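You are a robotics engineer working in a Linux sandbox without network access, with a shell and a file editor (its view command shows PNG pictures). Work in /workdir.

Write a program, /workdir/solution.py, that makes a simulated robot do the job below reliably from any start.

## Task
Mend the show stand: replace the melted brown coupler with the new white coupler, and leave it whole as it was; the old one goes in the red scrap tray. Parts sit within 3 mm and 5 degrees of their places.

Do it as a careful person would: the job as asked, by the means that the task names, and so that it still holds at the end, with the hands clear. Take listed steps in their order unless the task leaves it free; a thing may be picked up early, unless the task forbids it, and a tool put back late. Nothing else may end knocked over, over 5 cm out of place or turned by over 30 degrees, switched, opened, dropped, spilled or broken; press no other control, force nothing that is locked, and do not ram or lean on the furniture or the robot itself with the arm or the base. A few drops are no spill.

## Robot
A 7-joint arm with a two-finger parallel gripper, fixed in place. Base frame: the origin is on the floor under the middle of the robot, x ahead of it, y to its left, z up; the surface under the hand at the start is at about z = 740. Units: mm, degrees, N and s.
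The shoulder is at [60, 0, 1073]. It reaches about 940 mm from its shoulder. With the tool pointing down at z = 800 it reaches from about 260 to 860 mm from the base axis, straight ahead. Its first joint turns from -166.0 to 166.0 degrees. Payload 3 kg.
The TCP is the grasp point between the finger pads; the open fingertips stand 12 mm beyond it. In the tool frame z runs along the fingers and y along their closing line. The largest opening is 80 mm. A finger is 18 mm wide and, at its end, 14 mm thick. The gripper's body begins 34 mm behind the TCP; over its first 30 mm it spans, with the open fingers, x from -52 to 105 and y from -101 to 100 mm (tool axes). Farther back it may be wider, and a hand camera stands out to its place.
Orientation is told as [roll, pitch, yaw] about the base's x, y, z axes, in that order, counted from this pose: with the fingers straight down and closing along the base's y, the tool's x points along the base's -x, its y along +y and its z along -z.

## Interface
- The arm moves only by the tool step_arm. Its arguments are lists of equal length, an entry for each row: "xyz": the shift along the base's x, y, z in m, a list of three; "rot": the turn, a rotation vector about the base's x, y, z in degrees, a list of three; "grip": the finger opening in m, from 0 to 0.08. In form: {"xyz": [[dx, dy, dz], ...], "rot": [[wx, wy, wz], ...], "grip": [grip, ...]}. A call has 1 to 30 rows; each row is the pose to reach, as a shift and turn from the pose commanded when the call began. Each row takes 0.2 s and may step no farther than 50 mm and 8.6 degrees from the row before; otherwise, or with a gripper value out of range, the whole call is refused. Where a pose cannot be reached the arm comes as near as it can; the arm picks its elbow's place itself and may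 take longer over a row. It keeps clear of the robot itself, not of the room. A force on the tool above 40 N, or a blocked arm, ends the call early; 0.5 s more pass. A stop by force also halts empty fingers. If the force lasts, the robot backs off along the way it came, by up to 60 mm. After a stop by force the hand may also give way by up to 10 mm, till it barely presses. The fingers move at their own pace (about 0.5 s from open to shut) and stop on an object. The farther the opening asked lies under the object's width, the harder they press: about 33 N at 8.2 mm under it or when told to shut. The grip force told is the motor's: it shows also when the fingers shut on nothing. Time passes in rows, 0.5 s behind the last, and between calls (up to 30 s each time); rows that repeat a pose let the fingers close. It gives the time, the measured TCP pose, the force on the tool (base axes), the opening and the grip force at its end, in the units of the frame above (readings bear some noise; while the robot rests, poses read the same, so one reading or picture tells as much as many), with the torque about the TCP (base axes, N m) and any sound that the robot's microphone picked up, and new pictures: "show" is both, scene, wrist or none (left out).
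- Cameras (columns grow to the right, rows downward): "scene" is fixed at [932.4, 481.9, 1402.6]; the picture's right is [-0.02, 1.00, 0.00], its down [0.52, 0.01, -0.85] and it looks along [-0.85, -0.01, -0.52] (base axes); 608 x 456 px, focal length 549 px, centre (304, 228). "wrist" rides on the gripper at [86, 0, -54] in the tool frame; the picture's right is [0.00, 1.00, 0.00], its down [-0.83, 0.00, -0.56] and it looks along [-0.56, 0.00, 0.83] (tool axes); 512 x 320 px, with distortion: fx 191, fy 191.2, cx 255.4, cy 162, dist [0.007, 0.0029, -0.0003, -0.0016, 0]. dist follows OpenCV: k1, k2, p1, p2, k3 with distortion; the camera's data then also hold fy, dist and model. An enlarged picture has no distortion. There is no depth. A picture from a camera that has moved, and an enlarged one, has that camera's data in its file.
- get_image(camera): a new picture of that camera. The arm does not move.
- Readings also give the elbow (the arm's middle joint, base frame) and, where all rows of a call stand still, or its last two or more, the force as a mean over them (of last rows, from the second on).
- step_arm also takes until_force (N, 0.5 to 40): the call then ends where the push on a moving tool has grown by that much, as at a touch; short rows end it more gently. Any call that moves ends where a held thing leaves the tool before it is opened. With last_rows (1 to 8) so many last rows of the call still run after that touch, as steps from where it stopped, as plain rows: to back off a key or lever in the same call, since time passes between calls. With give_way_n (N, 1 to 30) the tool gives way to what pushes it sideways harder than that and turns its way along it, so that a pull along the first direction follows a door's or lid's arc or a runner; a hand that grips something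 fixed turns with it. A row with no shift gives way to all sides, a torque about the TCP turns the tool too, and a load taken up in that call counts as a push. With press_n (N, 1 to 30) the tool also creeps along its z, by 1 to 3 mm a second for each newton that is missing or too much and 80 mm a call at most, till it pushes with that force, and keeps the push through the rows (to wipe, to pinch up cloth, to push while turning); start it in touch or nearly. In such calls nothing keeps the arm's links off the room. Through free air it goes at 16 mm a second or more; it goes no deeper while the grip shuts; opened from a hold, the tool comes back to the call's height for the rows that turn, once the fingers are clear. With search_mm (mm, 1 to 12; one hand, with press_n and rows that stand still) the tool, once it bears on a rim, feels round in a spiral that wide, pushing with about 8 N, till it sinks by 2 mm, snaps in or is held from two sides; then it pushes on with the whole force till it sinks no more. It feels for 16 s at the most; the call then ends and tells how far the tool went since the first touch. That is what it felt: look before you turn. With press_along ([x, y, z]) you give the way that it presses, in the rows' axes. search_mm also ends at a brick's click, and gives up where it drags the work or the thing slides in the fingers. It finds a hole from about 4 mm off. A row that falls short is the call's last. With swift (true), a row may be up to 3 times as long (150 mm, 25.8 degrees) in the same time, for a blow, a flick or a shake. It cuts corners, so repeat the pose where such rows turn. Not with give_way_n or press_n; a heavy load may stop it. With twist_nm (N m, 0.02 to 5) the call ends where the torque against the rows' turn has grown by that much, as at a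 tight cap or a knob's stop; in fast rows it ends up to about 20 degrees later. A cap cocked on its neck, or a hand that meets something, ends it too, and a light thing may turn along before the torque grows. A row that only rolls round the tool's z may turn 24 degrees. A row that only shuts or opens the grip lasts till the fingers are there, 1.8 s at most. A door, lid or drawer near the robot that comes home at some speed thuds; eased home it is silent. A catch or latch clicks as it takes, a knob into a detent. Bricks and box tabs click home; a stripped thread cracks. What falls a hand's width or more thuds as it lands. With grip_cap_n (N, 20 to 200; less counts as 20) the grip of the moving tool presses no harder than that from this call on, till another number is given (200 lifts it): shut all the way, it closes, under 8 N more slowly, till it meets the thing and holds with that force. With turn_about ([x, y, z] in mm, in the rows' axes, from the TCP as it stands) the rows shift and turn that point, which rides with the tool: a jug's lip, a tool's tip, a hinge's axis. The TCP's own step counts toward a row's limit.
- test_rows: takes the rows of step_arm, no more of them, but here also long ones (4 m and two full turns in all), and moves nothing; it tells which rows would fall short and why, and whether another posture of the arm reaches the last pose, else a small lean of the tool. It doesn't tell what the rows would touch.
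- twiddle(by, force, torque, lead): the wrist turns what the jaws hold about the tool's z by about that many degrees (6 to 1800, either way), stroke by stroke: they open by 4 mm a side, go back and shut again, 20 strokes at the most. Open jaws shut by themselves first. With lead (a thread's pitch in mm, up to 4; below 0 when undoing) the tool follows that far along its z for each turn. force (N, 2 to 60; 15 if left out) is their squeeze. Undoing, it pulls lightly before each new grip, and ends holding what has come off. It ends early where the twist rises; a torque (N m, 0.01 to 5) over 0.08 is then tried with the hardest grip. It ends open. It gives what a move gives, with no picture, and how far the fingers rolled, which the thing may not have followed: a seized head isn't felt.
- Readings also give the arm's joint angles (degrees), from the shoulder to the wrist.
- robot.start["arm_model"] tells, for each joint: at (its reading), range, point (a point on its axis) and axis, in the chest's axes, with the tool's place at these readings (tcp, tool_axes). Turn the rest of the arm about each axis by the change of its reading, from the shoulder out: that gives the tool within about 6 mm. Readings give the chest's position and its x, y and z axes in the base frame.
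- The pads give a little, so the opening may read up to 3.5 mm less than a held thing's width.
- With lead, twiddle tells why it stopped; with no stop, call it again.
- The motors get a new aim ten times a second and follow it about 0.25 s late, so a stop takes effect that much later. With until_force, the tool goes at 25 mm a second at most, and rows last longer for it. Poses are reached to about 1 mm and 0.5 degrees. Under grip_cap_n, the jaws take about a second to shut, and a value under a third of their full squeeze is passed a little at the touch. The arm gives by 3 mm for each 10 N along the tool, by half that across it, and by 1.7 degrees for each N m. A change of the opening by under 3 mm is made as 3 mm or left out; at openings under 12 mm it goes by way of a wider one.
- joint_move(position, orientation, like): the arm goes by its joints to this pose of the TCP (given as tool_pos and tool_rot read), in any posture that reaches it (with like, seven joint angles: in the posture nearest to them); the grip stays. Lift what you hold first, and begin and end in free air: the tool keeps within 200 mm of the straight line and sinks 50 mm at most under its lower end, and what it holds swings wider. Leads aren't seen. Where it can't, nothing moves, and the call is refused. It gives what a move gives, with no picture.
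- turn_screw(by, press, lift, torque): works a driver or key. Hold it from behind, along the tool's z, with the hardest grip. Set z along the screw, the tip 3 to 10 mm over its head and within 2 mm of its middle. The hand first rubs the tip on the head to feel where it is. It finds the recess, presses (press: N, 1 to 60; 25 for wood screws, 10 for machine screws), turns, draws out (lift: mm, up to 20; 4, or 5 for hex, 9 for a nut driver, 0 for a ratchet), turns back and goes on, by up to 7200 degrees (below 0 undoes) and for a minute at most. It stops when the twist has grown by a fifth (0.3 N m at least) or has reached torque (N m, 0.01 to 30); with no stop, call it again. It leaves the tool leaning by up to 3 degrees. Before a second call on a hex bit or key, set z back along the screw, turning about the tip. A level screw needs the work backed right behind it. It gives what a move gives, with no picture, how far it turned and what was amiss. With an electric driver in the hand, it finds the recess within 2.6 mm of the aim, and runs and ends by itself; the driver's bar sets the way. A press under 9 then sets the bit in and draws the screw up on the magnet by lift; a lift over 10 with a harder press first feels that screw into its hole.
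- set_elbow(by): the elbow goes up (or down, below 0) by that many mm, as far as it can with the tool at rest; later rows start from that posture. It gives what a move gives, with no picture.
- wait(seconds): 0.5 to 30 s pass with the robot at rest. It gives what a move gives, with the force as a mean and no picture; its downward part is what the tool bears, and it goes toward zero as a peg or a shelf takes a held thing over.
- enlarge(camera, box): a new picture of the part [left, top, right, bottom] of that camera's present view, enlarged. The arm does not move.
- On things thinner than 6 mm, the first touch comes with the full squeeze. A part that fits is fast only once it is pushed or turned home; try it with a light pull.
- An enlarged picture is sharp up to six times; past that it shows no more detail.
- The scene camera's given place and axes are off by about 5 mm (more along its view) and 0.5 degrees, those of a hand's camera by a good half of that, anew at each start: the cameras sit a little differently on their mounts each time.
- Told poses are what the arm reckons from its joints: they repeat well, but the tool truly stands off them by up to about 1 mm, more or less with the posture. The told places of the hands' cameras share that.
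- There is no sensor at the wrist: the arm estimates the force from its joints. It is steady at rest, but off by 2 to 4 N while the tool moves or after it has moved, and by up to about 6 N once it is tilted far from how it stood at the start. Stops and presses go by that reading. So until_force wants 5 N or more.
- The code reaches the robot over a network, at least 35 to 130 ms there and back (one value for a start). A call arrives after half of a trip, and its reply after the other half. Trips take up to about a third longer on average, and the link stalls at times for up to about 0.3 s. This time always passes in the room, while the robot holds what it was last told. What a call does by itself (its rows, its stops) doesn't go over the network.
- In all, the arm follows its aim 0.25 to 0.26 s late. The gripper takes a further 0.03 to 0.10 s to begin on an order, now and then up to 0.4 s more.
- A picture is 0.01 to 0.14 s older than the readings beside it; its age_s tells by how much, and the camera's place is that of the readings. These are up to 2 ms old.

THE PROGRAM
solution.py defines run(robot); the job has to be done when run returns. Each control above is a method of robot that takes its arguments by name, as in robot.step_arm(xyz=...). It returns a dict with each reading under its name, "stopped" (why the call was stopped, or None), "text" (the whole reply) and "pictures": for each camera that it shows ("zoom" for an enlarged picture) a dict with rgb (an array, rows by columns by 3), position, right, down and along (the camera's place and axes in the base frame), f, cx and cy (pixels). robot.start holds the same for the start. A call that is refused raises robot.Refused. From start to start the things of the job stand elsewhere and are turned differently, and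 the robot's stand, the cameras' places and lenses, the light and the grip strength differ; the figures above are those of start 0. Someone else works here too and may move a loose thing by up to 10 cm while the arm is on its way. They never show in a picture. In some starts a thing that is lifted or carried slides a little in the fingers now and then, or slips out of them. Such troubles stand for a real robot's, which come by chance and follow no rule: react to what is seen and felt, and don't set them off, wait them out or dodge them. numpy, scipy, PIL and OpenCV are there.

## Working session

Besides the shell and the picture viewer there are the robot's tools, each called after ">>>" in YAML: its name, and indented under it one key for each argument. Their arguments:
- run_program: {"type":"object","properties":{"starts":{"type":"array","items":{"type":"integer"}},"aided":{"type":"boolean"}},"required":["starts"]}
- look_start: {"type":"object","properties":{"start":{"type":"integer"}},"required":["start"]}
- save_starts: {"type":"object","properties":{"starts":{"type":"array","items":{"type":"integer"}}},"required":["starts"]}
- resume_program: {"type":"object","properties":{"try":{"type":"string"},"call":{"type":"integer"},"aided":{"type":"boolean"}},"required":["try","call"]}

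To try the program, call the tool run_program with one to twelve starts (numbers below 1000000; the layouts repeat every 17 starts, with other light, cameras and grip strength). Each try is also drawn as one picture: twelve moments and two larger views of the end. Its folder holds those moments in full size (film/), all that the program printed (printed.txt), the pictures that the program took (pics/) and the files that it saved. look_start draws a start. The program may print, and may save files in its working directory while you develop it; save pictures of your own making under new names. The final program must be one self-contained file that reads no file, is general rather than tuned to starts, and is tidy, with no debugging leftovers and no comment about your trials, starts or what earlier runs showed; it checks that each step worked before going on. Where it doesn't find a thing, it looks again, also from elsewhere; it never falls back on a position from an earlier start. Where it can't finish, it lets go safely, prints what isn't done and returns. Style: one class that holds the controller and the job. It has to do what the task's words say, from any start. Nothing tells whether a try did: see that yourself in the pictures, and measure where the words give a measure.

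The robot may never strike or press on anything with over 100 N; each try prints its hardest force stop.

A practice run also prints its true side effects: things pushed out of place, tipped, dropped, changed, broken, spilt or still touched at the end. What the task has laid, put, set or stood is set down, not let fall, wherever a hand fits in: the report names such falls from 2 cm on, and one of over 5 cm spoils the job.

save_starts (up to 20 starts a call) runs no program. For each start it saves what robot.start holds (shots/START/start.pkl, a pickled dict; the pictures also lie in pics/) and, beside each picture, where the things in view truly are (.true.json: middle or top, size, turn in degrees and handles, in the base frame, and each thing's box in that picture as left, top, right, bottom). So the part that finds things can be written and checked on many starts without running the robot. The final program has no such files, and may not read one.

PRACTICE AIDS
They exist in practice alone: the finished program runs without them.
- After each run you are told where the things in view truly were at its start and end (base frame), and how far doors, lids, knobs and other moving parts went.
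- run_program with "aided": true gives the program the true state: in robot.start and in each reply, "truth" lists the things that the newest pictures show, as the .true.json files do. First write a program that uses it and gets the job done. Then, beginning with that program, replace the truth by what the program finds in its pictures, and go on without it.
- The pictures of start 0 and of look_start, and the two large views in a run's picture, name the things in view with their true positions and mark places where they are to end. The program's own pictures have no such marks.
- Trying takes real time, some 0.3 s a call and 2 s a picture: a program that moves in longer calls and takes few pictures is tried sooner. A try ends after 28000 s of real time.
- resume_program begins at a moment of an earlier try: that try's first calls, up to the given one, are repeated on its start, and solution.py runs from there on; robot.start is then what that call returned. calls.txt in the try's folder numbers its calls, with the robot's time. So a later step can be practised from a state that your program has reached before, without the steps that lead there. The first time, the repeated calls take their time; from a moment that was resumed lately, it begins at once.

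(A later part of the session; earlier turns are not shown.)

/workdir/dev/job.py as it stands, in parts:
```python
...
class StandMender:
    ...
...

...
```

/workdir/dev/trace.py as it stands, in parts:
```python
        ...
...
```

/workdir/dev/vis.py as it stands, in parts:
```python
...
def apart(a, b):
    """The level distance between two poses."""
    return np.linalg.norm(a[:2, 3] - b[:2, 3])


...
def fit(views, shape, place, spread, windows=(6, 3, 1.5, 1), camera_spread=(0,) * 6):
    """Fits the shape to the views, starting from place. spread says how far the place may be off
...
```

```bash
        need[[0, -1]] = np.maximum(need[[0, -1]], (self.aim[2, 3], goal[2, 3]))
        need = np.minimum(np.maximum.accumulate(need), np.maximum.accumulate(need[::-1])[::-1])
        if self.held is None:
            need = np.maximum(need, [p[2, 3] for p in path])
        stops = [self.aim] + [pose((0, 0, z - p[2, 3])) @ p for p, z in zip(path, need)] + [goal]
        self.follow([p for a, b in zip(stops, stops[1:]) if not np.allclose(a, b, atol=0.01)
                     for p in self.between(a, b, 1.3 * step)] + [goal] * 2)

    def swing_to(self, goal):
        """Takes the arm, high above the bench, into an easy posture at the goal."""
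        order = dict(position=goal[:3, 3].tolist(), orientation=[0, 0, self.heading],
                     like=[self.heading, 10, 0, 100, 0, 70, 0])
        try:
            self.reading = self.robot.joint_move(**order)
        except self.robot.Refused:
            self.pass_mast()
            self.reading = self.robot.joint_move(**order)
        self.aim = self.hand()

    def pass_mast(self):
        """Frees a forearm that lies behind the robot's mast: draws it in close and brings it round."""
        level = self.aim[2, 3]
        for bearing, radius, z, yaw in ((140, 470, level, 60), (155, 450, level, 100), (180, 420, level, 130),
                                        (180, 120, 1350, 130), (140, 120, 1350, 100), (110, 120, 1350, 90),
                                        (80, 120, 1350, 80), (70, 480, 1200, 70)):
            self.go(pose((*SHOULDER + carry_points(pose(yaw=bearing), (radius, 0, 0))[:2], z), yaw), 30)

    # ------------------------------------------------------------ room to move

    def to_cells(self, points):
        return (points[..., 1::-1] - self.cells[0, 0, 1::-1]) / CELL

    def heights(self, margin, without=None, posts=True):
        """The top of what stands on each cell of the bench or within the margin of it."""
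        heights = self.ground.copy()
        pieces = placed(BASE[:1] + [drum(68, 0, 68, POST_TOP - TABLE)] * posts, self.stand)
        for thing in self.things:
            if thing is not without and thing.place is not None:
                pieces += placed(thing.solid, thing.place)
        for corners in pieces:
            layer = np.zeros_like(heights)
            paint(layer, self.to_cells(corners), float(corners[:, 2].max()))
            heights = np.maximum(heights, layer)
        size = 1 + 2 * int(margin / CELL)
        return cv2.dilate(heights, cv2.getStructuringElement(cv2.MORPH_ELLIPSE, (size, size)))

    def body(self, opening, load=None):
        """Points that fill the hand and its load."""
        return np.vstack([hand_points(opening)] + ([filled(placed(load.solid, self.in_hand))] if load else []))

    def lowest(self, hand, body, heights):
        """The least height of the TCP at which the hand, placed and turned so, touches nothing."""
        points = carry_points(hand, body)
        columns, rows = np.clip(np.round(self.to_cells(points)).astype(int), 0, CELLS - 1).T
        return hand[2, 3] + np.max(heights[rows, columns] - points[:, 2])

    def roomiest(self, hands, opening, part):
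        """Of the hand poses that can be reached, the one with most room, and then with the least twist."""
        body = self.body(opening)
        posts = apart(hands[0], self.stand) > 10
        maps = [self.heights(margin, part, posts) for margin in (0, 5, 10, 20)]

        def cost(hand):
            depths = np.maximum([self.lowest(hand, body, heights) - hand[2, 3] - 1 for heights in maps], 0)
            twist = abs(wrap(yaw_of(hand) - self.heading))
            return (depths > 0) @ (600, 300, 120, 50) + 20 * depths[0] + twist + 4 * tilt_of(hand) + 900 * (twist > 140)

        for hand in sorted(hands, key=cost)[:12]:
            if self.reachable(hand):
                return hand
        raise RuntimeError(f"the hand cannot get at the place of the {part.name}")

    def distance_from(self, place):
        return np.linalg.norm(self.cells[..., :2] - place[:2, 3], axis=-1)

    def free_spot(self, part):
        """The spot on the mat near the stand where the part is least in the way."""
        reach = np.linalg.norm(self.cells[..., :2] - SHOULDER, axis=-1)
        bare = ndimage.distance_transform_edt(self.mat) * CELL

        def best(room):
            score = np.minimum(np.minimum.reduce(room + [reach - 310, 750 - reach]), 35)
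            index = np.argmax(score - 0.03 * self.distance_from(self.stand))
            return pose(self.cells.reshape(-1, 3)[index]), score.flat[index]

        others = [t.place for t in self.things if t is not part and t.place is not None]
        room = [bare - (80 if part is self.platter else 35), self.distance_from(self.stand) - 175]
        if part is self.platter:
            room += [self.distance_from(place) - 130 for place in others]
        else:
            if part is self.lighthouse and self.mounted(self.platter):
                others.append(self.free_spot(self.platter))
            room += [self.distance_from(place) - 140 for place in others]
        spot, score = best(room)
        if score < -30:
            raise RuntimeError(f"there is no room on the mat for the {part.name}")
        return spot

    # ------------------------------------------------------------ looking

    def look(self, shape=None, place=None, margin=10):
        """A view from the hand: all of it, or enlarged round a shape at its place (None if out of sight)."""
        hand = self.hand()
        blockers = [carry_points(hand, corners) for corners in finger_pieces(self.reading["opening"])]
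        if self.held and shape is not self.held.shape:
            blockers += placed(self.held.shape, hand @ self.in_hand)
        if shape is None:
            return make_view(self.robot.get_image(camera="wrist")["pictures"]["wrist"], self.correction, blockers)
        wide = SimpleNamespace(camera=hand @ self.mount @ self.correction, f=self.lens["f"],
                               centre=np.array([self.lens["cx"], self.lens["cy"]]))
        frame = np.array(self.lens["rgb"].shape[1::-1])
        corners = np.vstack(placed(shape, place))
        pixels = project(wide, np.vstack([corners + shift for shift in margin * np.vstack([np.eye(3), -np.eye(3)])]))
        low, high = np.maximum(pixels.min(0), 0), np.minimum(pixels.max(0), frame)
        if np.any(high - low < 8):
            return None
        half = frame / 2 * np.clip(np.max((high - low) / frame), 1 / 6, 0.99)
        middle = np.clip((low + high) / 2, half, frame - half)
        reply = self.robot.enlarge(camera="wrist", box=[int(v) for v in (*middle - half, *middle + half)])
        return make_view(reply["pictures"]["zoom"], self.correction, blockers)

    def examine(self, part, *places):
        """Looks closely for the part at or near the places, or where it was. Notes its pose if it is there."""
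        places = list(places or [part.place])
        view = self.look(part.shape, places[0], 4 + 2 * part.grain)
        if view is None:
            return False
        turns = np.arange(0, part.period, 10) if part.ribbed else (0,)
        starts = places[:1] + search(view, part.shape, [p @ pose(yaw=t) for p in places for t in turns],
                                     3 * part.grain, 0.4 * part.grain)[:3]
        tilt = 0 if part is self.tray else 4
        spread = (6, 6, tilt, tilt, tilt, 10 * part.ribbed)
        windows = [w for w in (12, 6, 3) if w < 2.1 * part.grain] + [1.5, 1]
        place, _, quality = max((fit([view], part.shape, start, spread, windows) for start in starts),
                                key=lambda result: result[2])
        hues = view.tints[(silhouette(view, placed(part.shape, place)) > view.hidden), 1]
        if quality < 0.45 or np.sum((hues > part.hue[0]) & (hues < part.hue[1])) < part.hue[2] * len(hues):
            return False
        part.place, part.seen = place, True
        return True

    def resting_places(self, part, fallen):
        """The ways in which the part may rest, at the middle of the area to be searched."""
        middle = self.stand if part.place is None else part.place
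        turns = range(0, 180, 20) if part is self.tray else (0,)
        upright = [pose((*middle[:2, 3], TABLE), yaw_of(middle) + turn) for turn in turns]
        if not fallen:
            return upright
        if part is self.platter:
            return [pose((0, 0, z)) @ upright[0] for z in (0, 56)] + [
                pose((0, 0, z)) @ upright[0] @ pose(yaw=turn, pitch=lean) @ pose(yaw=-turn)
                for turn in range(0, 360, 45) for z, lean in ((20, 20), (45, 15))]
        return [pose((0, 0, z)) @ upright[0] for z in (0, 39, part.seat - TABLE)]

    def seek(self, part, view, radius, fallen=False):
        """Searches a wide view for the part, and looks closely at whatever is like it."""
        places = self.resting_places(part, fallen)
        return any(self.examine(part, place) for shape in part.outlines
                   for place in search(view, shape, places, radius, part.grain)[:3])

    def overlook(self, place, side=0, height=340):
        """The hand pose from which the camera has the whole of the bench round a place below it."""
        return pose((*place[:2, 3], TABLE + height), self.heading) @ pose((-70, side, 0), pitch=25)

    def survey(self, wanted):
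        """Looks over the bench, with the fingers open and shut, for the bare mat and the things that lie loose."""
        self.travel(self.overlook(self.stand))
        loose = [t for t in self.things if t is wanted or not (self.mounted(t) or (t is self.old and t.place is None))]
        for thing in loose:
            thing.seen = False
        views = []
        for opening in (0, 80):
            self.set_grip(opening)
            views.append(self.look())
            for thing in loose:
                if not thing.seen and not (thing.place is not None and self.examine(thing)):
                    self.seek(thing, views[-1], 360)
        self.chart(views)

    def chart(self, views):
        """Maps the bare mat. What else lies behind the stand is taken to rise like the leaning card."""
        self.mat = np.any([bare_mat(view, self.cells, self.stand[:2, 3]) for view in views], axis=0)
        pieces = placed(BASE, self.stand) + [corners for thing in self.things if thing.place is not None
                                             for corners in placed(thing.shape, thing.place)]
        known = cv2.dilate(silhouette(views[0], pieces), np.ones((9, 9), np.uint8))
        level = self.mat | (sample(known, project(views[0], self.cells), 0, cv2.INTER_NEAREST) > 0)
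        reach = np.linalg.norm(self.cells[..., :2] - SHOULDER, axis=-1)
        level |= reach < np.linalg.norm(self.stand[:2, 3] - SHOULDER) - 30
        depth = np.maximum(ndimage.distance_transform_edt(~level) - 1, 0) * CELL
        self.ground = (TABLE + np.minimum(1.5 * depth, 270)).astype(np.float32)

    def locate(self, part):
        """Finds a part that is not where it was, from one viewpoint after another."""
        middle = self.stand if part.place is None else part.place
        for place, side, height in ((middle, 0, 230), (self.stand, 0, 340), (middle, 110, 260), (middle, -110, 260),
                                    (self.stand, 160, 340), (self.stand, -160, 340)):
            goal = self.overlook(place, side, height)
            if not self.reachable(goal):
                continue
            self.travel(goal)
            view = self.look()
            if self.seek(part, view, 150) or self.seek(part, view, 360, fallen=part is not self.tray):
                return
        raise RuntimeError(f"the {part.name} is nowhere to be seen")

    def find_stand(self):
        """Finds the stand by its platter and lighthouse: in the fixed camera, else by looking round."""
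        def spot(view):
            for place in search(view, PLATTER[:1], [pose((*SHOULDER, self.platter.seat))], 900, 8)[:3]:
                place, _, quality = fit([view], DISPLAY, place, (15, 15, 6, 0, 0, 0), (12, 6, 3))
                if quality > 0.5:
                    return place
            return None

        place = spot(make_view(self.robot.start["pictures"]["scene"]))
        for bearing in (90, 45, 0, -45, -90):
            if place is None:
                self.heading = bearing
                self.swing_to(pose((*SHOULDER, TABLE + 400), bearing) @ pose((450, 0, 0)))
                place = spot(self.look())
                if place is None:
                    place = spot(make_view(self.robot.get_image(camera="scene")["pictures"]["scene"]))
        if place is None:
            raise RuntimeError("the show stand is nowhere to be seen")
        return place

    def calibrate(self, place):
        """Fixes the stand's place, and how the hand's camera sits, from several sides and heights."""
        self.heading = np.degrees(np.arctan2(*(place[:2, 3] - SHOULDER)[::-1]))
        above = pose((*place[:2, 3], TABLE), self.heading)
        self.swing_to(above @ pose((-60, 0, 340)))
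        views = []
        for back, height, turn in ((0, 300, 0), (0, 220, -80), (0, 220, 80), (0, 220, 0), (100, 220, 0), (100, 120, 0)):
            self.go(above @ pose((-back, 0, height), turn), 35)
            views.append(self.look(PLATTER, pose((*above[:2, 3], self.platter.seat)), 40 if not views else 14))
            if len(views) == 1:
                place = search(views[0], PLATTER[:1], [pose((*above[:2, 3], self.platter.seat))], 50, 4)[0]
                above[:2, 3] = place[:2, 3]
        self.rise(100)
        for shape, windows in ((PLATTER[:1], (8, 4, 2, 1)), (DISPLAY, (2, 1, 1))):
            place, correction, quality = fit(views, shape, place, (10, 10, 0, 0, 0, 0), windows, (3, 3, 4, .4, .4, .4))
            self.correction = self.correction @ correction
            for view in views:
                view.camera = view.camera @ correction
        if quality < 0.45:
            raise RuntimeError("the show stand could not be measured")
        self.stand = pose((*place[:2, 3], TABLE), self.heading)
        self.platter.place, self.lighthouse.place = self.seat(self.platter), self.seat(self.lighthouse)
        steps = (np.arange(CELLS) - CELLS // 2) * CELL
        self.cells = box(steps, steps, (0,)).reshape(CELLS, CELLS, 3) + self.stand[:3, 3]
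        self.ground = np.full((CELLS, CELLS), TABLE + 200, np.float32)

    # ------------------------------------------------------------ where things belong

    def seat(self, part):
        """The part's pose on the stand."""
        middle = self.platter.place if part is self.lighthouse else self.stand
        return pose((*middle[:2, 3], part.seat), self.rib_yaw if part.ribbed else self.heading)

    def mounted(self, part, slack=1.5):
        if part is self.tray or part.place is None:
            return False
        return (apart(part.place, self.seat(part)) < 2.5 and tilt_of(part.place) < 4
                and -2.5 < part.place[2, 3] - part.seat < slack)

    def parked(self, part):
        others = [t.place for t in self.things if t is not part and t.place is not None]
        return (tilt_of(part.place) < 4 and abs(part.place[2, 3] - TABLE) < 4
                and apart(part.place, self.stand) > 145 and min(apart(part.place, p) for p in others) > 100)

    def scrapped(self, part):
        middle = carry_points(np.linalg.inv(self.tray.place) @ part.place, (0, 0, 7))
        return bool(np.all(np.abs(middle) < (42, 32, 24)))

    # ------------------------------------------------------------ handling

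    def lose(self):
        """Notes that the load has left the fingers, and ends the step."""
        part, self.held = self.held, None
        part.place, part.seen = self.hand() @ self.in_hand, False
        self.reading = self.robot.wait(seconds=1.5)
        raise InterruptedError(f"the {part.name} slipped out of the fingers")

    def grips(self, part):
        """The hand poses that hold the part across its axis."""
        place = levelled(part.place)
        middle = carry_points(part.place, (0, 0, part.grip))
        frame = pose(middle - place[:3, 3]) @ place @ pose(yaw=self.heading - yaw_of(place))
        return [frame @ pose((0, 0, 1.5 * (lean != 0)), turn, lean) for lean in (0, -20) for turn in range(0, 360, 15)]

    def pick(self, part):
        """Takes the part, looking at it again above it and between the open fingers, and lifts it clear."""
        self.set_grip(part.gape)
        for _ in range(6):
            grip = self.roomiest(self.grips(part), part.gape, part)
            self.travel(grip @ pose((0, 0, 55)))
            for height in (0, None):
                aimed = part.place
                if not self.examine(part):
                    self.back_off()
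                    if not self.seek(part, self.look(), 150):
                        self.locate(part)
                    break
                shift = carry_points(part.place, (0, 0, part.grip)) - carry_points(aimed, (0, 0, part.grip))
                grip = pose(shift) @ grip
                if np.linalg.norm(shift) > (8 if height == 0 else 2):
                    self.back_off()
                    break
                if height is None:
                    self.take(part)
                    return
                self.go(grip @ pose((0, 0, 40)))
                if self.go(grip, 5, until_force=9):
                    raise InterruptedError(f"the fingers met something on their way to the {part.name}")
        raise InterruptedError(f"the {part.name} does not stay in one place")

    def take(self, part):
        self.set_grip(0)
        if abs(self.reading["opening"] - part.width) > 4.5:
            self.set_grip(part.gape)
            raise InterruptedError(f"the fingers did not close on the {part.name}")
        self.held, self.in_hand = part, np.linalg.inv(self.hand()) @ part.place
        self.in_hand[1, 3] *= tilt_of(self.in_hand) > 8
        self.rise(22 if part.place[2, 3] > TABLE + 10 else 14, 3)
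        self.examine_load()

    def examine_load(self):
        """Measures how the load sits in the fingers now."""
        part, hand = self.held, self.hand()
        if self.examine(part, *(hand @ pose((0, 0, -slide)) @ self.in_hand for slide in (0, 5, 10, 16))):
            self.in_hand = np.linalg.inv(hand) @ part.place
        else:
            part.place = hand @ self.in_hand

    def holding_at(self, place):
        """The hand pose that holds the load at the place."""
        return place @ np.linalg.inv(levelled(self.in_hand))

    def offer(self, place, height, period, opening):
        """Carries the load to that height above the place, turned by any number of periods.
        Gives the place, turned so."""
        places = [place @ pose(yaw=turn) for turn in range(0, 360, period)]
        hands = [self.holding_at(p) for p in places]
        hand = self.roomiest(hands, opening, self.held)
        self.travel(pose((0, 0, height)) @ hand)
        return next(p for p, h in zip(places, hands) if h is hand)

    def lower(self, place, height):
        """Lines the load up at that height above the place and lowers it until it touches."""
        self.examine_load()
        hand = self.holding_at(place)
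        self.go(pose((0, 0, height)) @ hand, 6)
        if not self.go(pose((0, 0, -8)) @ hand, 2, until_force=6):
            raise InterruptedError(f"the {self.held.name} found nothing to rest on")

    def release(self, opening):
        part, self.held = self.held, None
        part.place, part.seen = self.hand() @ self.in_hand, False
        self.set_grip(opening)
        self.go(self.aim @ pose((0, 0, 55)), 12)
        self.examine(part)

    def back_off(self):
        """Lifts the hand away from where it is, unless it is high already."""
        self.aim = self.hand()
        if self.held:
            self.rise(15, 5)
            self.examine_load()
        elif self.lowest(self.aim, self.body(self.grip), self.heights(25)) > self.aim[2, 3] - 30:
            self.go(self.aim @ pose((0, 0, 55)), 12)

    # ------------------------------------------------------------ the steps

    def park(self, part):
        """Sets the load down on a free spot of the mat."""
        spot = self.free_spot(part) @ pose(yaw=yaw_of(part.place))
        self.lower(self.offer(spot, 20, 15, part.gape), 8)
        self.release(part.gape)

    def scrap(self, part):
        """Sets the load down in the middle of the tray."""
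        for _ in range(4):
            aimed = self.tray.place
            floor = self.offer(pose((0, 0, 21 - part.grip - 4)) @ aimed @ pose(yaw=0), 75, 15, 38)
            if not self.examine(self.tray):
                self.rise(100)
                if not self.seek(self.tray, self.look(), 200):
                    self.locate(self.tray)
            if apart(self.tray.place, aimed) < 4 and abs(wrap(yaw_of(self.tray.place) - yaw_of(aimed), 180)) < 5:
                self.lower(floor, 32)
                self.rise(1.5)
                self.release(38)
                return
        raise InterruptedError("the scrap tray does not stay in one place")

    def push_on(self, part):
        """Pushes the new coupler onto the shaft, its ribs as those of the old one were."""
        seat = self.offer(self.seat(part), 24, part.period, part.gape)
        self.lower(seat, 14)
        self.press(18, 10)
        self.press(28, 5)
        self.press(2, 6)
        self.release(part.gape)

    def set_on(self, part):
        """Sets the platter on the coupler, or the lighthouse in the platter's socket."""
        seat = self.offer(self.seat(part), 24, part.period, part.gape)
        for _ in range(5):
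            self.lower(seat, 14)
            self.examine_load()
            if self.mounted(part, 2.5):
                self.release(part.gape)
                return
            self.rise(12, 4)
            seat = seat @ pose(yaw=25 if part is self.platter else 0)
        raise InterruptedError(f"the {part.name} does not go down into its seat")

    def bring(self, part, deliver, arrived):
        """Takes a part and delivers it, over again if need be, until it is seen to have arrived."""
        for _ in range(8):
            try:
                if self.held is None:
                    self.survey(part)
                    for thing in (part, self.tray, self.new):
                        if not thing.seen and (thing is part or thing.place is None):
                            self.locate(thing)
                    if arrived(part):
                        return
                    self.pick(part)
                deliver(part)
                if part.seen and arrived(part):
                    return
            except InterruptedError as mishap:
                print(f"Trying again: {mishap}")
                self.back_off()
        raise RuntimeError(f"the {part.name} could not be brought to its place")

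    def take_out_old(self):
        self.set_grip(self.old.gape)
        self.travel(pose((0, 0, 70)) @ self.seat(self.lighthouse) @ pose((0, 0, -40)))
        if not self.examine(self.old, self.seat(self.old)):
            self.locate(self.old)
        self.rib_yaw = yaw_of(self.old.place)
        self.bring(self.old, self.scrap, self.scrapped)

    def give_up(self):
        """Sets down whatever is held and takes the hand away."""
        try:
            if self.held:
                self.park(self.held)
        except (InterruptedError, RuntimeError, self.robot.Refused):
            pass

    def mend(self):
        steps = [("find the stand", lambda: self.calibrate(self.find_stand())),
                 ("take the lighthouse off", lambda: self.bring(self.lighthouse, self.park, self.parked)),
                 ("take the platter off", lambda: self.bring(self.platter, self.park, self.parked)),
                 ("put the old coupler in the tray", self.take_out_old),
                 ("push the new coupler on", lambda: self.bring(self.new, self.push_on, self.mounted)),
                 ("put the platter back", lambda: self.bring(self.platter, self.set_on, self.mounted)),
                 ("put the lighthouse back", lambda: self.bring(self.lighthouse, self.set_on, self.mounted)),
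                 ("check the tray", lambda: self.bring(self.old, self.scrap, self.scrapped))]
        for index, (_, step) in enumerate(steps):
            try:
                step()
            except (InterruptedError, RuntimeError, self.robot.Refused) as reason:
                self.give_up()
                print(f"Stopped: {reason}. Not done: {', '.join(name for name, _ in steps[index:])}.")
                return
        print("The stand is mended.")


def run(robot):
    StandMender(robot).mend()
E
cat > trace.py <<'E'


# ---- development trace
import sys as _sys, pickle as _pk, time as _time, traceback as _tb
_run = run
def run(robot):
    log = open('log.txt', 'w', buffering=1); real = _sys.stdout; shots = []; last = {}
    class Tee:
        def write(s, t): log.write(t); real.write(t)
        def flush(s): pass
    _sys.stdout = Tee()
    def P(m): return '-' if m is None else '[%.1f %.1f %.1f y%.0f t%.1f]' % (*m[:3, 3], yaw_of(m), tilt_of(m))
    def wrapm(name):
        f = getattr(StandMender, name)
        def g(self, *a, **k):
            what = ' '.join(getattr(x, 'name', None) or (P(x) if getattr(x, 'shape', None) == (4, 4) else '') for x in a[:2])
            if name not in ('examine', 'follow', 'look', 'roomiest', 'free_spot'): log.write('%.0f > %s %s\n' % (self.reading['time_s'], name, what))
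            try: r = f(self, *a, **k)
            finally:
                if name == 'follow' and (k or self.reading['stopped'] or self.reading.get('heard')):
                    n = self.reading; log.write('     follow %s %s F%s op%s %s %s\n' % ({x: y for x, y in k.items() if x != 'press_along'}, P(self.hand()), n['wrist_force'], n['opening'], (n['stopped'] or '')[:60], n.get('heard', '')))
            if name == 'look': last['view'] = r; last['fits'] = []
            if name in ('roomiest', 'free_spot'): log.write('     %s %s\n' % (name, P(r)))
            if name == 'examine':
                best = max(last['fits'], key=lambda x: x[2]) if last['fits'] else (None, 0, 0)
                log.write('     #%d examine %s -> %s q%.2f %s%s\n' % (len(shots), what, r, best[2], P(best[0]), (' inhand ' + P(np.linalg.inv(self.hand()) @ best[0]) + ' op%s' % self.reading['opening']) if self.held is a[0] and best[0] is not None else ''))
                v = last['view']
                if v is not None:
                    im = v.rgb.astype(np.uint8).copy()
                    for p in np.round(visible_edges(v, a[0].shape, best[0])[1]).astype(int): im[max(p[1], 0), max(p[0], 0)] = (255, 0, 255)
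                    cv2.putText(im, '#%d %s %.2f' % (len(shots), a[0].name, best[2]), (5, 15), 0, .55, (255, 255, 0), 2)
                    shots.append(cv2.imencode('.jpg', im[..., ::-1])[1])
            if name == 'chart': last['chart'] = (self.mat, self.heights(0))
            if name == 'calibrate': log.write('     stand %s corr %s\n' % (P(self.stand), P(self.correction)))
            return r
        setattr(StandMender, name, g)
    global fit
    fit0 = fit
    def fit(*a, **k):
        r = fit0(*a, **k); last.setdefault('fits', []).append(r); return r
    if not hasattr(StandMender, '_w'):
        StandMender._w = 1
        for n in 'look follow examine seek locate survey chart calibrate pass_mast pick take offer lower release back_off bring roomiest free_spot lose give_up push_on press_home'.split():
            if hasattr(StandMender, n): wrapm(n)
    try: _run(robot)
    except BaseException: _tb.print_exc(file=log); raise
    finally: _pk.dump(dict(shots=shots, chart=last.get('chart')), open('trace.pkl', 'wb')); _sys.stdout = real
E
cat > build.sh <<'E'
cd /workdir/dev; cat vis.py job.py > ../solution.py; [ "$1" = dbg ] && cat trace.py >> ../solution.py; [ -n "$2" ] && cat $2 >> ../solution.py; python3 -m pyflakes ../solution.py 2>/dev/null; python3 -c "import ast;ast.parse(open('../solution.py').read())"; wc -l ../solution.py
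E
sh build.sh dbg
```

```text
989 ../solution.py
```

>>> run_program:
  starts: [2]

```text
start 2: the program crashed; ended at 24 s after 15 calls; force stops 0; side effects: none; picture: runs/024_start2/film.png
truly, at the start (base frame, mm): new white coupler middle [269.0, 576.0, 747.0], turned -133.0 degrees; teal platter middle [160.0, 690.0, 814.0], turned 0.0 degrees; model lighthouse middle [160.0, 690.0, 866.0], turned 0.0 degrees; scrap tray top [345.0, 712.0, 744.0], turned 0.0 degrees
truly, at the end (base frame, mm): new white coupler middle [269.0, 576.0, 747.0], turned -133.0 degrees; teal platter middle [160.0, 690.0, 814.0], turned 0.0 degrees; model lighthouse middle [160.0, 690.0, 866.0], turned 0.0 degrees; scrap tray top [345.0, 712.0, 744.0], turned 0.0 degrees; red scrap tray middle [345.0, 712.0, 755.0], turned 0.0 degrees; show stand leaflet middle [215.0, 971.0, 873.0], turned -13.0 degrees; black plug middle [514.0, 633.0, 746.0], turned 0.0 degrees
Traceback (most recent call last):
  File "solution.py", line 987, in run
    try: _run(robot)
         ~~~~^^^^^^^
  File "solution.py", line 942, in run
    StandMender(robot).mend()
    ~~~~~~~~~~~~~~~~~~~~~~~^^
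  File "solution.py", line 933, in mend
    step()
    ~~~~^^
  File "solution.py", line 923, in <lambda>
    steps = [("find the stand", lambda: self.calibrate(self.find_stand())),
                                        ~~~~~~~~~~~~~~^^^^^^^^^^^^^^^^^^^
  File "solution.py", line 960, in g
    try: r = f(self, *a, **k)
             ~^^^^^^^^^^^^^^^
  File "solution.py", line 716, in calibrate
    self.platter.place, self.lighthouse.place = self.seat(self.platter), self.seat(self.lighthouse)
                                                                         ~~~~~~~~~^^^^^^^^^^^^^^^^^
  File "solution.py", line 726, in seat
    return pose((*middle[:2, 3], part.seat), self.rib_yaw if part.ribbed else self.heading)
                  ~~~~~~^^^^^^^
TypeError: 'NoneType' object is not subscriptable
```

```bash
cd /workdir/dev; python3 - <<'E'
s=open('job.py').read()
s=s.replace("""        self.platter.place, self.lighthouse.place = self.seat(self.platter), self.seat(self.lighthouse)
""","""        for part in (self.platter, self.lighthouse):
            part.place = self.seat(part)
""")
open('job.py','w').write(s)
E
sh build.sh dbg
```

```text
990 ../solution.py
```

>>> run_program:
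  starts: [2]

```text
start 2: the program crashed; ended at 32 s after 24 calls; force stops 0; side effects: none; picture: runs/025_start2/film.png
truly, at the start (base frame, mm): new white coupler middle [269.0, 576.0, 747.0], turned -133.0 degrees; teal platter middle [160.0, 690.0, 814.0], turned 0.0 degrees; model lighthouse middle [160.0, 690.0, 866.0], turned 0.0 degrees; scrap tray top [345.0, 712.0, 744.0], turned 0.0 degrees
truly, at the end (base frame, mm): new white coupler middle [269.0, 576.0, 747.0], turned -133.0 degrees; teal platter middle [160.0, 690.0, 814.0], turned 0.0 degrees; model lighthouse middle [160.0, 690.0, 866.0], turned 0.0 degrees; scrap tray top [345.0, 712.0, 744.0], turned 0.0 degrees; red scrap tray middle [345.0, 712.0, 755.0], turned 0.0 degrees; show stand leaflet middle [215.0, 971.0, 873.0], turned -13.0 degrees
Traceback (most recent call last):
  File "solution.py", line 988, in run
    try: _run(robot)
         ~~~~^^^^^^^
  File "solution.py", line 943, in run
    StandMender(robot).mend()
    ~~~~~~~~~~~~~~~~~~~~~~~^^
  File "solution.py", line 934, in mend
    step()
    ~~~~^^
  File "solution.py", line 925, in <lambda>
    ("take the lighthouse off", lambda: self.bring(self.lighthouse, self.park, self.parked)),
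                                        ~~~~~~~~~~^^^^^^^^^^^^^^^^^^^^^^^^^^^^^^^^^^^^^^^^^
  File "solution.py", line 961, in g
    try: r = f(self, *a, **k)
             ~^^^^^^^^^^^^^^^
  File "solution.py", line 898, in bring
    self.pick(part)
    ~~~~~~~~~^^^^^^
  File "solution.py", line 961, in g
    try: r = f(self, *a, **k)
             ~^^^^^^^^^^^^^^^
  File "solution.py", line 764, in pick
    grip = self.roomiest(self.grips(part), part.gape, part)
  File "solution.py", line 961, in g
    try: r = f(self, *a, **k)
             ~^^^^^^^^^^^^^^^
  File "solution.py", line 529, in roomiest
    maps = [self.heights(margin, part, posts) for margin in (0, 5, 10, 20)]
            ~~~~~~~~~~~~^^^^^^^^^^^^^^^^^^^^^
  File "solution.py", line 504, in heights
    pieces = placed(BASE[:1] + [drum(68, 0, 68, POST_TOP - TABLE)] * posts, self.stand)
                               ~~~~~~~~~~~~~~~~~~~~~~~~~~~~~~~~~~~~^~~~~~~
TypeError: can't multiply sequence by non-int of type 'numpy.bool'
```

```bash
cd /workdir; cat runs/025_start2/log.txt | cut -c1-190
```

```text
0 > calibrate [165.5 685.1 796.6 y-0 t0.0]
     stand [159.8 689.8 740.0 y81 t0.0] corr [-0.1 -1.1 0.1 y-0 t0.1]
24 > bring lighthouse 
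24 > survey lighthouse
     #0 examine lighthouse -> True q0.83 [159.9 690.6 819.2 y81 t0.2]
27 > seek new coupler 
     #1 examine new coupler [270.8 575.8 740.0 y81 t0.0] -> True q0.78 [269.0 576.4 740.4 y109 t1.2]
27 > seek scrap tray 
     #2 examine scrap tray [348.8 710.8 740.0 y-179 t0.0] -> True q0.76 [345.0 712.6 740.0 y-180 t0.0]
31 > chart 
31 > pick lighthouse
Traceback (most recent call last):
  File "solution.py", line 988, in run
    try: _run(robot)
         ~~~~^^^^^^^
  File "solution.py", line 943, in run
    StandMender(robot).mend()
    ~~~~~~~~~~~~~~~~~~~~~~~^^
  File "solution.py", line 934, in mend
    step()
    ~~~~^^
  File "solution.py", line 925, in <lambda>
    ("take the lighthouse off", lambda: self.bring(self.lighthouse, self.park, self.parked)),
                                        ~~~~~~~~~~^^^^^^^^^^^^^^^^^^^^^^^^^^^^^^^^^^^^^^^^^
  File "solution.py", line 961, in g
    try: r = f(self, *a, **k)
             ~^^^^^^^^^^^^^^^
  File "solution.py", line 898, in bring
    self.pick(part)
    ~~~~~~~~~^^^^^^
  File "solution.py", line 961, in g
    try: r = f(self, *a, **k)
             ~^^^^^^^^^^^^^^^
  File "solution.py", line 764, in pick
    grip = self.roomiest(self.grips(part), part.gape, part)
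  File "solution.py", line 961, in g
    try: r = f(self, *a, **k)
             ~^^^^^^^^^^^^^^^
  File "solution.py", line 529, in roomiest
    maps = [self.heights(margin, part, posts) for margin in (0, 5, 10, 20)]
            ~~~~~~~~~~~~^^^^^^^^^^^^^^^^^^^^^
  File "solution.py", line 504, in heights
    pieces = placed(BASE[:1] + [drum(68, 0, 68, POST_TOP - TABLE)] * posts, self.stand)
                               ~~~~~~~~~~~~~~~~~~~~~~~~~~~~~~~~~~~~^~~~~~~
TypeError: can't multiply sequence by non-int of type 'numpy.bool'
```

```bash
cd /workdir/dev; python3 - <<'E'
s=open('job.py').read()
s=s.replace("posts = apart(hands[0], self.stand) > 10","posts = bool(apart(hands[0], self.stand) > 10)")
s=s.replace('''        tilt = 0 if part is self.tray else 4
        spread = (6, 6, tilt, tilt, tilt, 10 * part.ribbed)
        windows = [w for w in (12, 6, 3) if w < 2.1 * part.grain] + [1.5, 1]
        place, _, quality = max((fit([view], part.shape, start, spread, windows) for start in starts),
                                key=lambda result: result[2])
''','''        windows = [w for w in (12, 6, 3) if w < 2.1 * part.grain] + [1.5, 1]

        def best_fit(freedom):
            spread = (6, 6, freedom, freedom, freedom, 10 * part.ribbed)
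            return max((fit([view], part.shape, start, spread, windows) for start in starts), key=lambda f: f[2])

        far = np.linalg.norm(view.camera[:3, 3] - places[0][:3, 3]) > 260
        place, _, quality = best_fit(0 if far or part is self.tray else 4)
        if far and quality < 0.6 and part is not self.tray:
            place, _, quality = best_fit(4)
''')
open('job.py','w').write(s)
E
sh build.sh dbg
```

```text
995 ../solution.py
```

>>> run_program:
  starts: [2]

```text
start 2: the program ran to its end; ended at 238 s after 198 calls; force stops 0; side effects: none; picture: runs/026_start2/film.png
truly, at the start (base frame, mm): new white coupler middle [269.0, 576.0, 747.0], turned -133.0 degrees; teal platter middle [160.0, 690.0, 814.0], turned 0.0 degrees; model lighthouse middle [160.0, 690.0, 866.0], turned 0.0 degrees; scrap tray top [345.0, 712.0, 744.0], turned 0.0 degrees
truly, at the end (base frame, mm): teal platter middle [159.0, 691.0, 814.0], turned 0.0 degrees; model lighthouse middle [159.0, 690.0, 866.0], turned 0.0 degrees; melted brown coupler middle [345.0, 713.0, 751.0], turned 0.0 degrees; scrap tray top [345.0, 713.0, 744.0], turned 0.0 degrees; red scrap tray middle [345.0, 713.0, 755.0], turned 0.0 degrees; show stand leaflet middle [215.0, 971.0, 873.0], turned -13.0 degrees
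The stand is mended.
```

```bash
cd /workdir; cat runs/026_start2/log.txt | cut -c1-190
```

```text
0 > calibrate [165.5 685.1 796.6 y-0 t0.0]
     stand [159.8 689.8 740.0 y81 t0.0] corr [-0.1 -1.1 0.1 y-0 t0.1]
24 > bring lighthouse 
24 > survey lighthouse
     #0 examine lighthouse -> True q0.83 [159.7 689.8 822.0 y81 t0.0]
27 > seek new coupler 
     #1 examine new coupler [270.8 575.8 740.0 y81 t0.0] -> True q0.72 [269.0 576.3 740.0 y110 t0.0]
27 > seek scrap tray 
     #2 examine scrap tray [348.8 710.8 740.0 y-179 t0.0] -> True q0.89 [345.0 712.5 740.0 y-180 t0.0]
31 > chart 
31 > pick lighthouse
     roomiest [159.7 689.8 880.0 y81 t0.0]
     #3 examine lighthouse -> True q0.82 [159.8 690.0 821.6 y81 t0.1]
     follow {'until_force': 9} [160.0 690.0 879.6 y81 t0.4] F[0.0, 0.2, 1.5] op55.1  
     #4 examine lighthouse -> True q0.75 [159.8 690.3 822.1 y81 t0.6]
38 > take lighthouse
     #5 examine lighthouse [159.9 690.5 844.1 y81 t0.6] -> True q0.79 [160.1 690.4 844.7 y81 t1.7] inhand [0.6 -0.3 -56.9 y0 t2.0] op20.9
     free_spot [69.8 499.8 740.0 y-0 t0.0]
     free_spot [444.8 564.8 740.0 y-0 t0.0]
42 > offer [444.8 564.8 740.0 y81 t0.0] 
     roomiest [444.4 564.2 796.9 y81 t0.0]
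50 > lower [444.8 564.8 740.0 y81 t0.0] 
     #6 examine lighthouse [445.2 564.2 760.0 y81 t2.0] -> True q0.80 [444.9 564.2 760.6 y81 t2.0] inhand [0.6 0.1 -56.3 y0 t2.1] op20.9
     follow {'until_force': 6} [445.1 564.9 797.5 y81 t0.1] F[0.8, -0.1, 0.4] op20.9 stopped in row 7: the force on the tool changed by as much a 
54 > release 
     #7 examine lighthouse -> True q0.82 [444.9 564.5 740.0 y81 t0.4]
57 > bring platter 
57 > survey platter
     #8 examine lighthouse -> True q0.82 [444.4 565.1 740.0 y81 t0.4]
     #9 examine platter -> True q0.87 [159.7 689.8 796.0 y81 t0.0]
     #10 examine new coupler -> True q0.76 [268.9 576.4 740.0 y110 t0.0]
     #11 examine scrap tray -> True q0.87 [344.8 712.2 740.0 y-180 t0.0]
64 > chart 
64 > pick platter
     roomiest [159.7 689.8 822.0 y81 t0.0]
     #12 examine platter -> True q0.88 [159.9 690.0 795.9 y81 t0.1]
     follow {'until_force': 9} [160.1 690.1 821.9 y81 t0.3] F[-1.8, 0.0, 0.8] op69.9  
     #13 examine platter -> True q0.90 [159.8 690.0 795.8 y81 t0.1]
71 > take platter
     #14 examine platter [159.7 690.4 817.4 y81 t0.1] -> True q0.90 [159.9 690.4 817.3 y81 t0.1] inhand [0.1 -0.3 -26.4 y-0 t0.2] op39.4
     free_spot [69.8 499.8 740.0 y-0 t0.0]
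75 > offer [69.8 499.8 740.0 y81 t0.0] 
     roomiest [69.5 499.7 766.4 y81 t0.0]
82 > lower [69.8 499.8 740.0 y81 t0.0] 
     #15 examine platter [70.0 499.3 759.7 y81 t0.1] -> True q0.89 [69.9 499.5 759.6 y81 t0.1] inhand [0.4 -0.1 -26.5 y-0 t0.2] op39.4
     follow {'until_force': 6} [69.8 499.9 766.0 y81 t0.1] F[0.4, 0.1, 0.2] op39.4 stopped in row 8: the force on the tool changed by as much a 
86 > release 
     #16 examine platter -> True q0.87 [70.0 499.6 739.7 y81 t0.1]
     #17 examine old coupler [159.8 689.8 786.0 y-0 t0.0] -> True q0.77 [159.5 690.4 786.0 y3 t0.0]
92 > bring old coupler 
92 > survey old coupler
     #18 examine lighthouse -> True q0.84 [444.8 564.9 740.0 y81 t0.4]
     #19 examine platter -> True q0.67 [70.8 499.8 739.7 y81 t0.1]
     #20 examine old coupler -> True q0.78 [159.9 689.9 786.0 y-1 t0.0]
     #21 examine new coupler -> True q0.77 [269.1 576.3 740.0 y109 t0.0]
     #22 examine scrap tray -> True q0.75 [345.1 712.1 740.0 y-180 t0.0]
98 > chart 
98 > pick old coupler
     roomiest [159.9 689.9 793.0 y81 t0.0]
     #23 examine old coupler -> True q0.74 [159.9 690.5 785.5 y-0 t0.2]
     follow {'until_force': 9} [160.0 690.5 792.6 y81 t0.0] F[-0.7, 0.3, 0.6] op44.7  
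     #24 examine old coupler -> True q0.74 [159.8 690.3 785.7 y-1 t0.3]
106 > take old coupler
     follow {} [159.5 690.6 814.4 y81 t0.0] F[-0.1, -0.5, -0.7] op27.3  pop
     #25 examine old coupler [159.5 690.4 807.5 y-1 t0.3] -> True q0.69 [159.4 689.8 808.4 y-0 t2.0] inhand [-0.8 -0.0 -6.0 y-81 t2.0] op27.3
110 > offer [345.1 712.1 750.0 y-180 t0.0] 
     roomiest [345.2 712.9 756.0 y81 t0.0]
     #26 examine scrap tray -> True q0.71 [344.2 712.2 740.0 y-180 t0.0]
115 > lower [345.1 712.1 750.0 y0 t0.0] 
     #27 examine old coupler [344.9 711.7 825.2 y-0 t2.0] -> True q0.68 [344.8 711.4 824.9 y-0 t2.5] inhand [-1.1 -0.0 -6.3 y-81 t2.5] op27.3
     follow {'until_force': 6} [345.5 714.0 756.4 y81 t0.0] F[-0.4, 0.9, 1.4] op27.3 stopped in row 21: the force on the tool changed by as much  
124 > release 
     #28 examine old coupler -> True q0.76 [344.8 713.6 743.6 y120 t0.4]
127 > bring new coupler 
127 > survey new coupler
     #29 examine lighthouse -> True q0.83 [444.8 565.0 740.0 y81 t0.4]
     #30 examine platter -> True q0.65 [70.8 499.6 739.7 y81 t0.1]
     #31 examine old coupler -> True q0.78 [344.8 713.6 743.6 y121 t0.4]
     #32 examine new coupler -> True q0.77 [269.1 576.3 740.0 y109 t0.0]
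     #33 examine scrap tray -> True q0.71 [345.2 713.6 740.0 y-180 t0.0]
134 > chart 
134 > pick new coupler
     roomiest [269.1 576.3 753.7 y111 t0.0]
     #34 examine new coupler -> True q0.74 [269.0 576.7 739.7 y-133 t0.7]
     follow {'until_force': 9} [268.7 576.0 753.7 y111 t0.1] F[-1.5, 0.1, -0.6] op44.9  
     #35 examine new coupler -> True q0.74 [268.8 576.8 739.9 y-133 t0.4]
143 > take new coupler
     #36 examine new coupler [268.5 576.9 753.4 y-133 t0.4] -> True q0.77 [268.6 576.8 753.1 y-133 t0.3] inhand [0.6 -0.1 -14.2 y116 t0.3] op27.0
147 > push_on new coupler
147 > offer [159.8 689.8 786.0 y3 t0.0] 
     roomiest [160.1 689.2 800.2 y127 t0.0]
152 > lower [159.8 689.8 786.0 y-117 t0.0] 
     #37 examine new coupler [159.7 689.8 809.6 y-117 t0.5] -> True q0.65 [160.2 688.9 810.5 y-117 t1.9] inhand [-0.3 0.0 -13.3 y116 t1.9] op27.0
     follow {'until_force': 6} [159.9 689.8 801.2 y127 t0.1] F[-0.8, 0.6, 1.2] op27.0 stopped in row 8: the force on the tool changed by as much a 
     follow {'press_n': 18} [160.1 690.1 800.9 y127 t0.1] F[-2.0, -8.0, 17.9] op27.0  
     follow {'press_n': 28} [159.9 689.9 799.9 y127 t0.2] F[-3.6, -13.7, 26.8] op27.0  snap
     follow {'press_n': 2} [159.9 689.9 799.9 y127 t0.1] F[-1.5, -0.3, 2.9] op27.0  
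162 > release 
     #38 examine new coupler -> True q0.51 [159.5 690.4 785.8 y-117 t0.7]
165 > bring platter 
165 > survey platter
     #39 examine lighthouse -> True q0.83 [444.7 565.0 740.0 y81 t0.4]
     #40 examine platter -> True q0.71 [70.7 499.7 739.7 y81 t0.1]
     #41 examine old coupler -> True q0.74 [344.8 713.7 743.6 y-116 t0.4]
     #42 examine scrap tray -> True q0.79 [345.2 713.5 740.0 y-180 t0.0]
172 > chart 
172 > pick platter
     roomiest [70.7 499.7 765.7 y81 t0.0]
     #43 examine platter -> True q0.87 [69.9 499.6 739.7 y81 t0.1]
     follow {'until_force': 9} [69.8 499.9 765.3 y81 t0.2] F[-1.3, 1.0, 0.0] op69.9  
     #44 examine platter -> True q0.89 [70.0 499.9 739.7 y81 t0.1]
180 > take platter
     #45 examine platter [70.5 499.5 754.0 y81 t0.1] -> True q0.90 [70.3 499.4 753.7 y81 t0.1] inhand [-0.1 0.2 -25.9 y0 t0.3] op39.4
184 > offer [159.8 689.8 796.0 y81 t0.0] 
     roomiest [159.9 689.8 821.9 y81 t0.0]
190 > lower [159.8 689.8 796.0 y81 t0.0] 
     #46 examine platter [159.8 690.0 820.0 y81 t0.1] -> True q0.89 [160.4 689.8 820.3 y81 t0.1] inhand [-0.2 -0.5 -25.6 y0 t0.2] op39.4
     follow {'until_force': 6} [159.2 690.9 821.6 y81 t0.2] F[-0.2, 0.0, 0.7] op39.4 stopped in row 11: the force on the tool changed by as much  
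     #47 examine platter [159.7 690.7 796.0 y81 t0.1] -> True q0.91 [159.2 690.9 795.8 y81 t0.1] inhand [0.0 0.0 -25.8 y0 t0.2] op39.4
195 > release 
     #48 examine platter -> True q0.85 [159.3 690.8 795.9 y81 t0.0]
198 > bring lighthouse 
198 > survey lighthouse
     #49 examine lighthouse -> True q0.83 [444.9 565.2 740.0 y81 t0.4]
     #50 examine old coupler -> True q0.75 [345.0 713.6 743.6 y-116 t0.4]
     #51 examine scrap tray -> True q0.77 [345.3 713.0 740.0 y-180 t0.0]
204 > chart 
204 > pick lighthouse
     roomiest [444.8 564.7 798.0 y81 t0.0]
     #52 examine lighthouse -> True q0.84 [444.8 564.4 740.0 y81 t0.4]
     follow {'until_force': 9} [444.9 564.3 798.4 y81 t0.1] F[-0.2, 0.6, 0.8] op55.1  
     #53 examine lighthouse -> True q0.73 [444.6 564.6 740.2 y81 t0.8]
213 > take lighthouse
     #54 examine lighthouse [444.6 564.3 753.5 y81 t0.8] -> True q0.78 [444.5 564.4 754.3 y81 t1.9] inhand [0.2 0.1 -57.5 y0 t1.9] op20.6
216 > offer [159.3 690.8 822.0 y81 t0.0] 
     roomiest [159.4 690.6 879.5 y81 t0.0]
224 > lower [159.3 690.8 822.0 y81 t0.0] 
     #55 examine lighthouse [159.8 690.7 846.3 y81 t1.9] -> True q0.78 [159.9 690.6 846.4 y81 t1.8] inhand [0.2 0.0 -57.4 y0 t1.8] op20.6
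     follow {'until_force': 6} [159.5 691.4 880.7 y81 t0.1] F[-0.4, 0.7, 0.9] op20.6 stopped in row 10: the force on the tool changed by as much  
     #56 examine lighthouse [159.4 691.6 823.3 y81 t1.8] -> True q0.79 [159.3 691.2 822.4 y81 t0.7] inhand [-0.2 0.1 -58.3 y0 t0.7] op20.6
229 > release 
     #57 examine lighthouse -> True q0.82 [158.8 690.4 821.8 y81 t0.0]
232 > bring old coupler 
232 > survey old coupler
     #58 examine old coupler -> True q0.78 [344.6 713.7 743.6 y-116 t0.4]
     #59 examine scrap tray -> True q0.76 [345.1 713.7 740.0 y-180 t0.0]
238 > chart 
The stand is mended.
```

View /workdir/runs/026_start2/film.png

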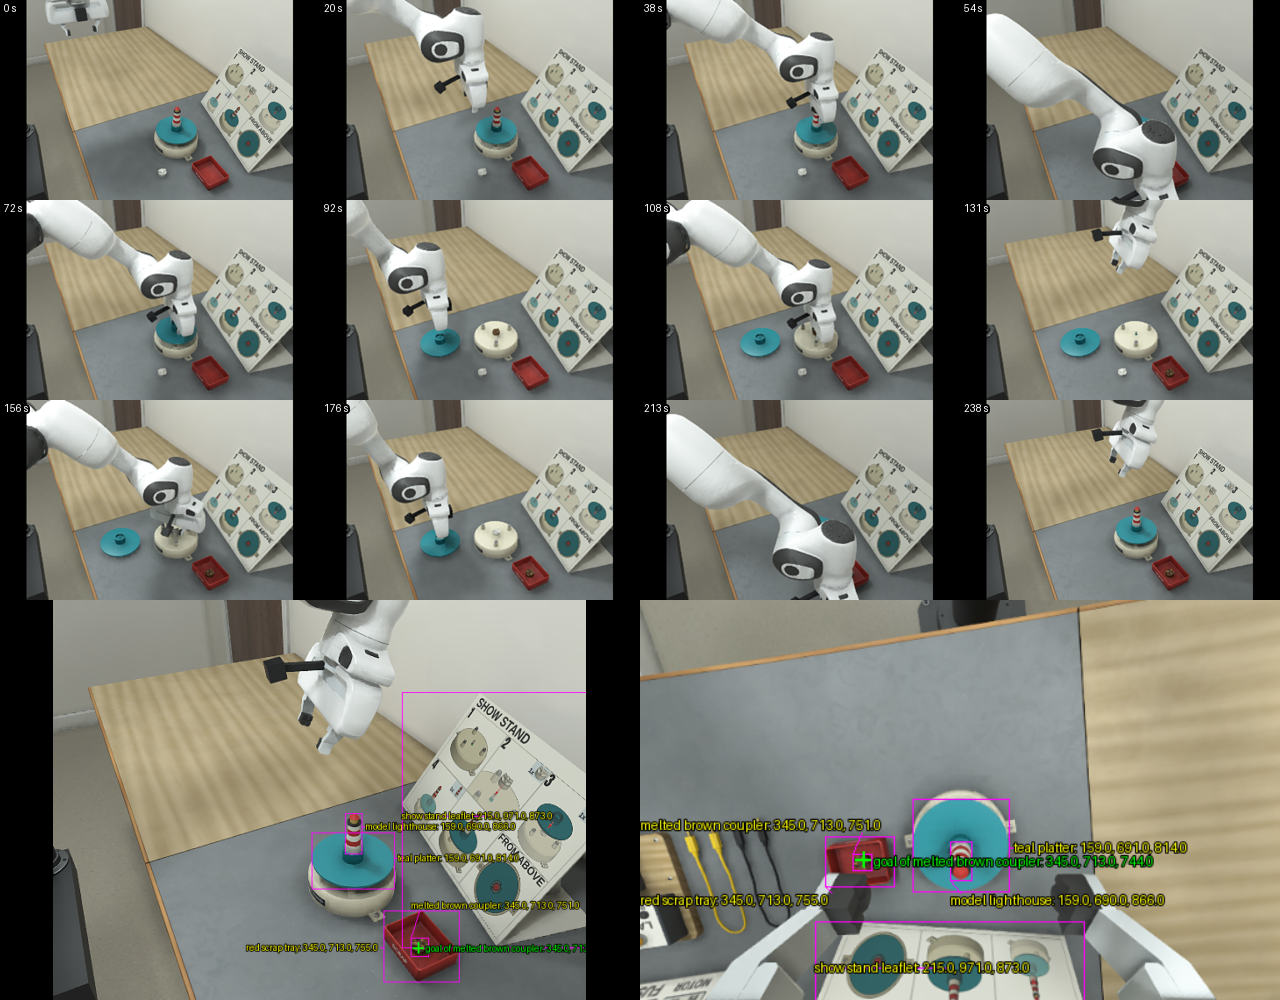

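```bash
cd /workdir/dev; ls ../runs | tail -3; grep -n "def " job.py | wc -l
```

```text
024_start2
025_start2
026_start2
58
```

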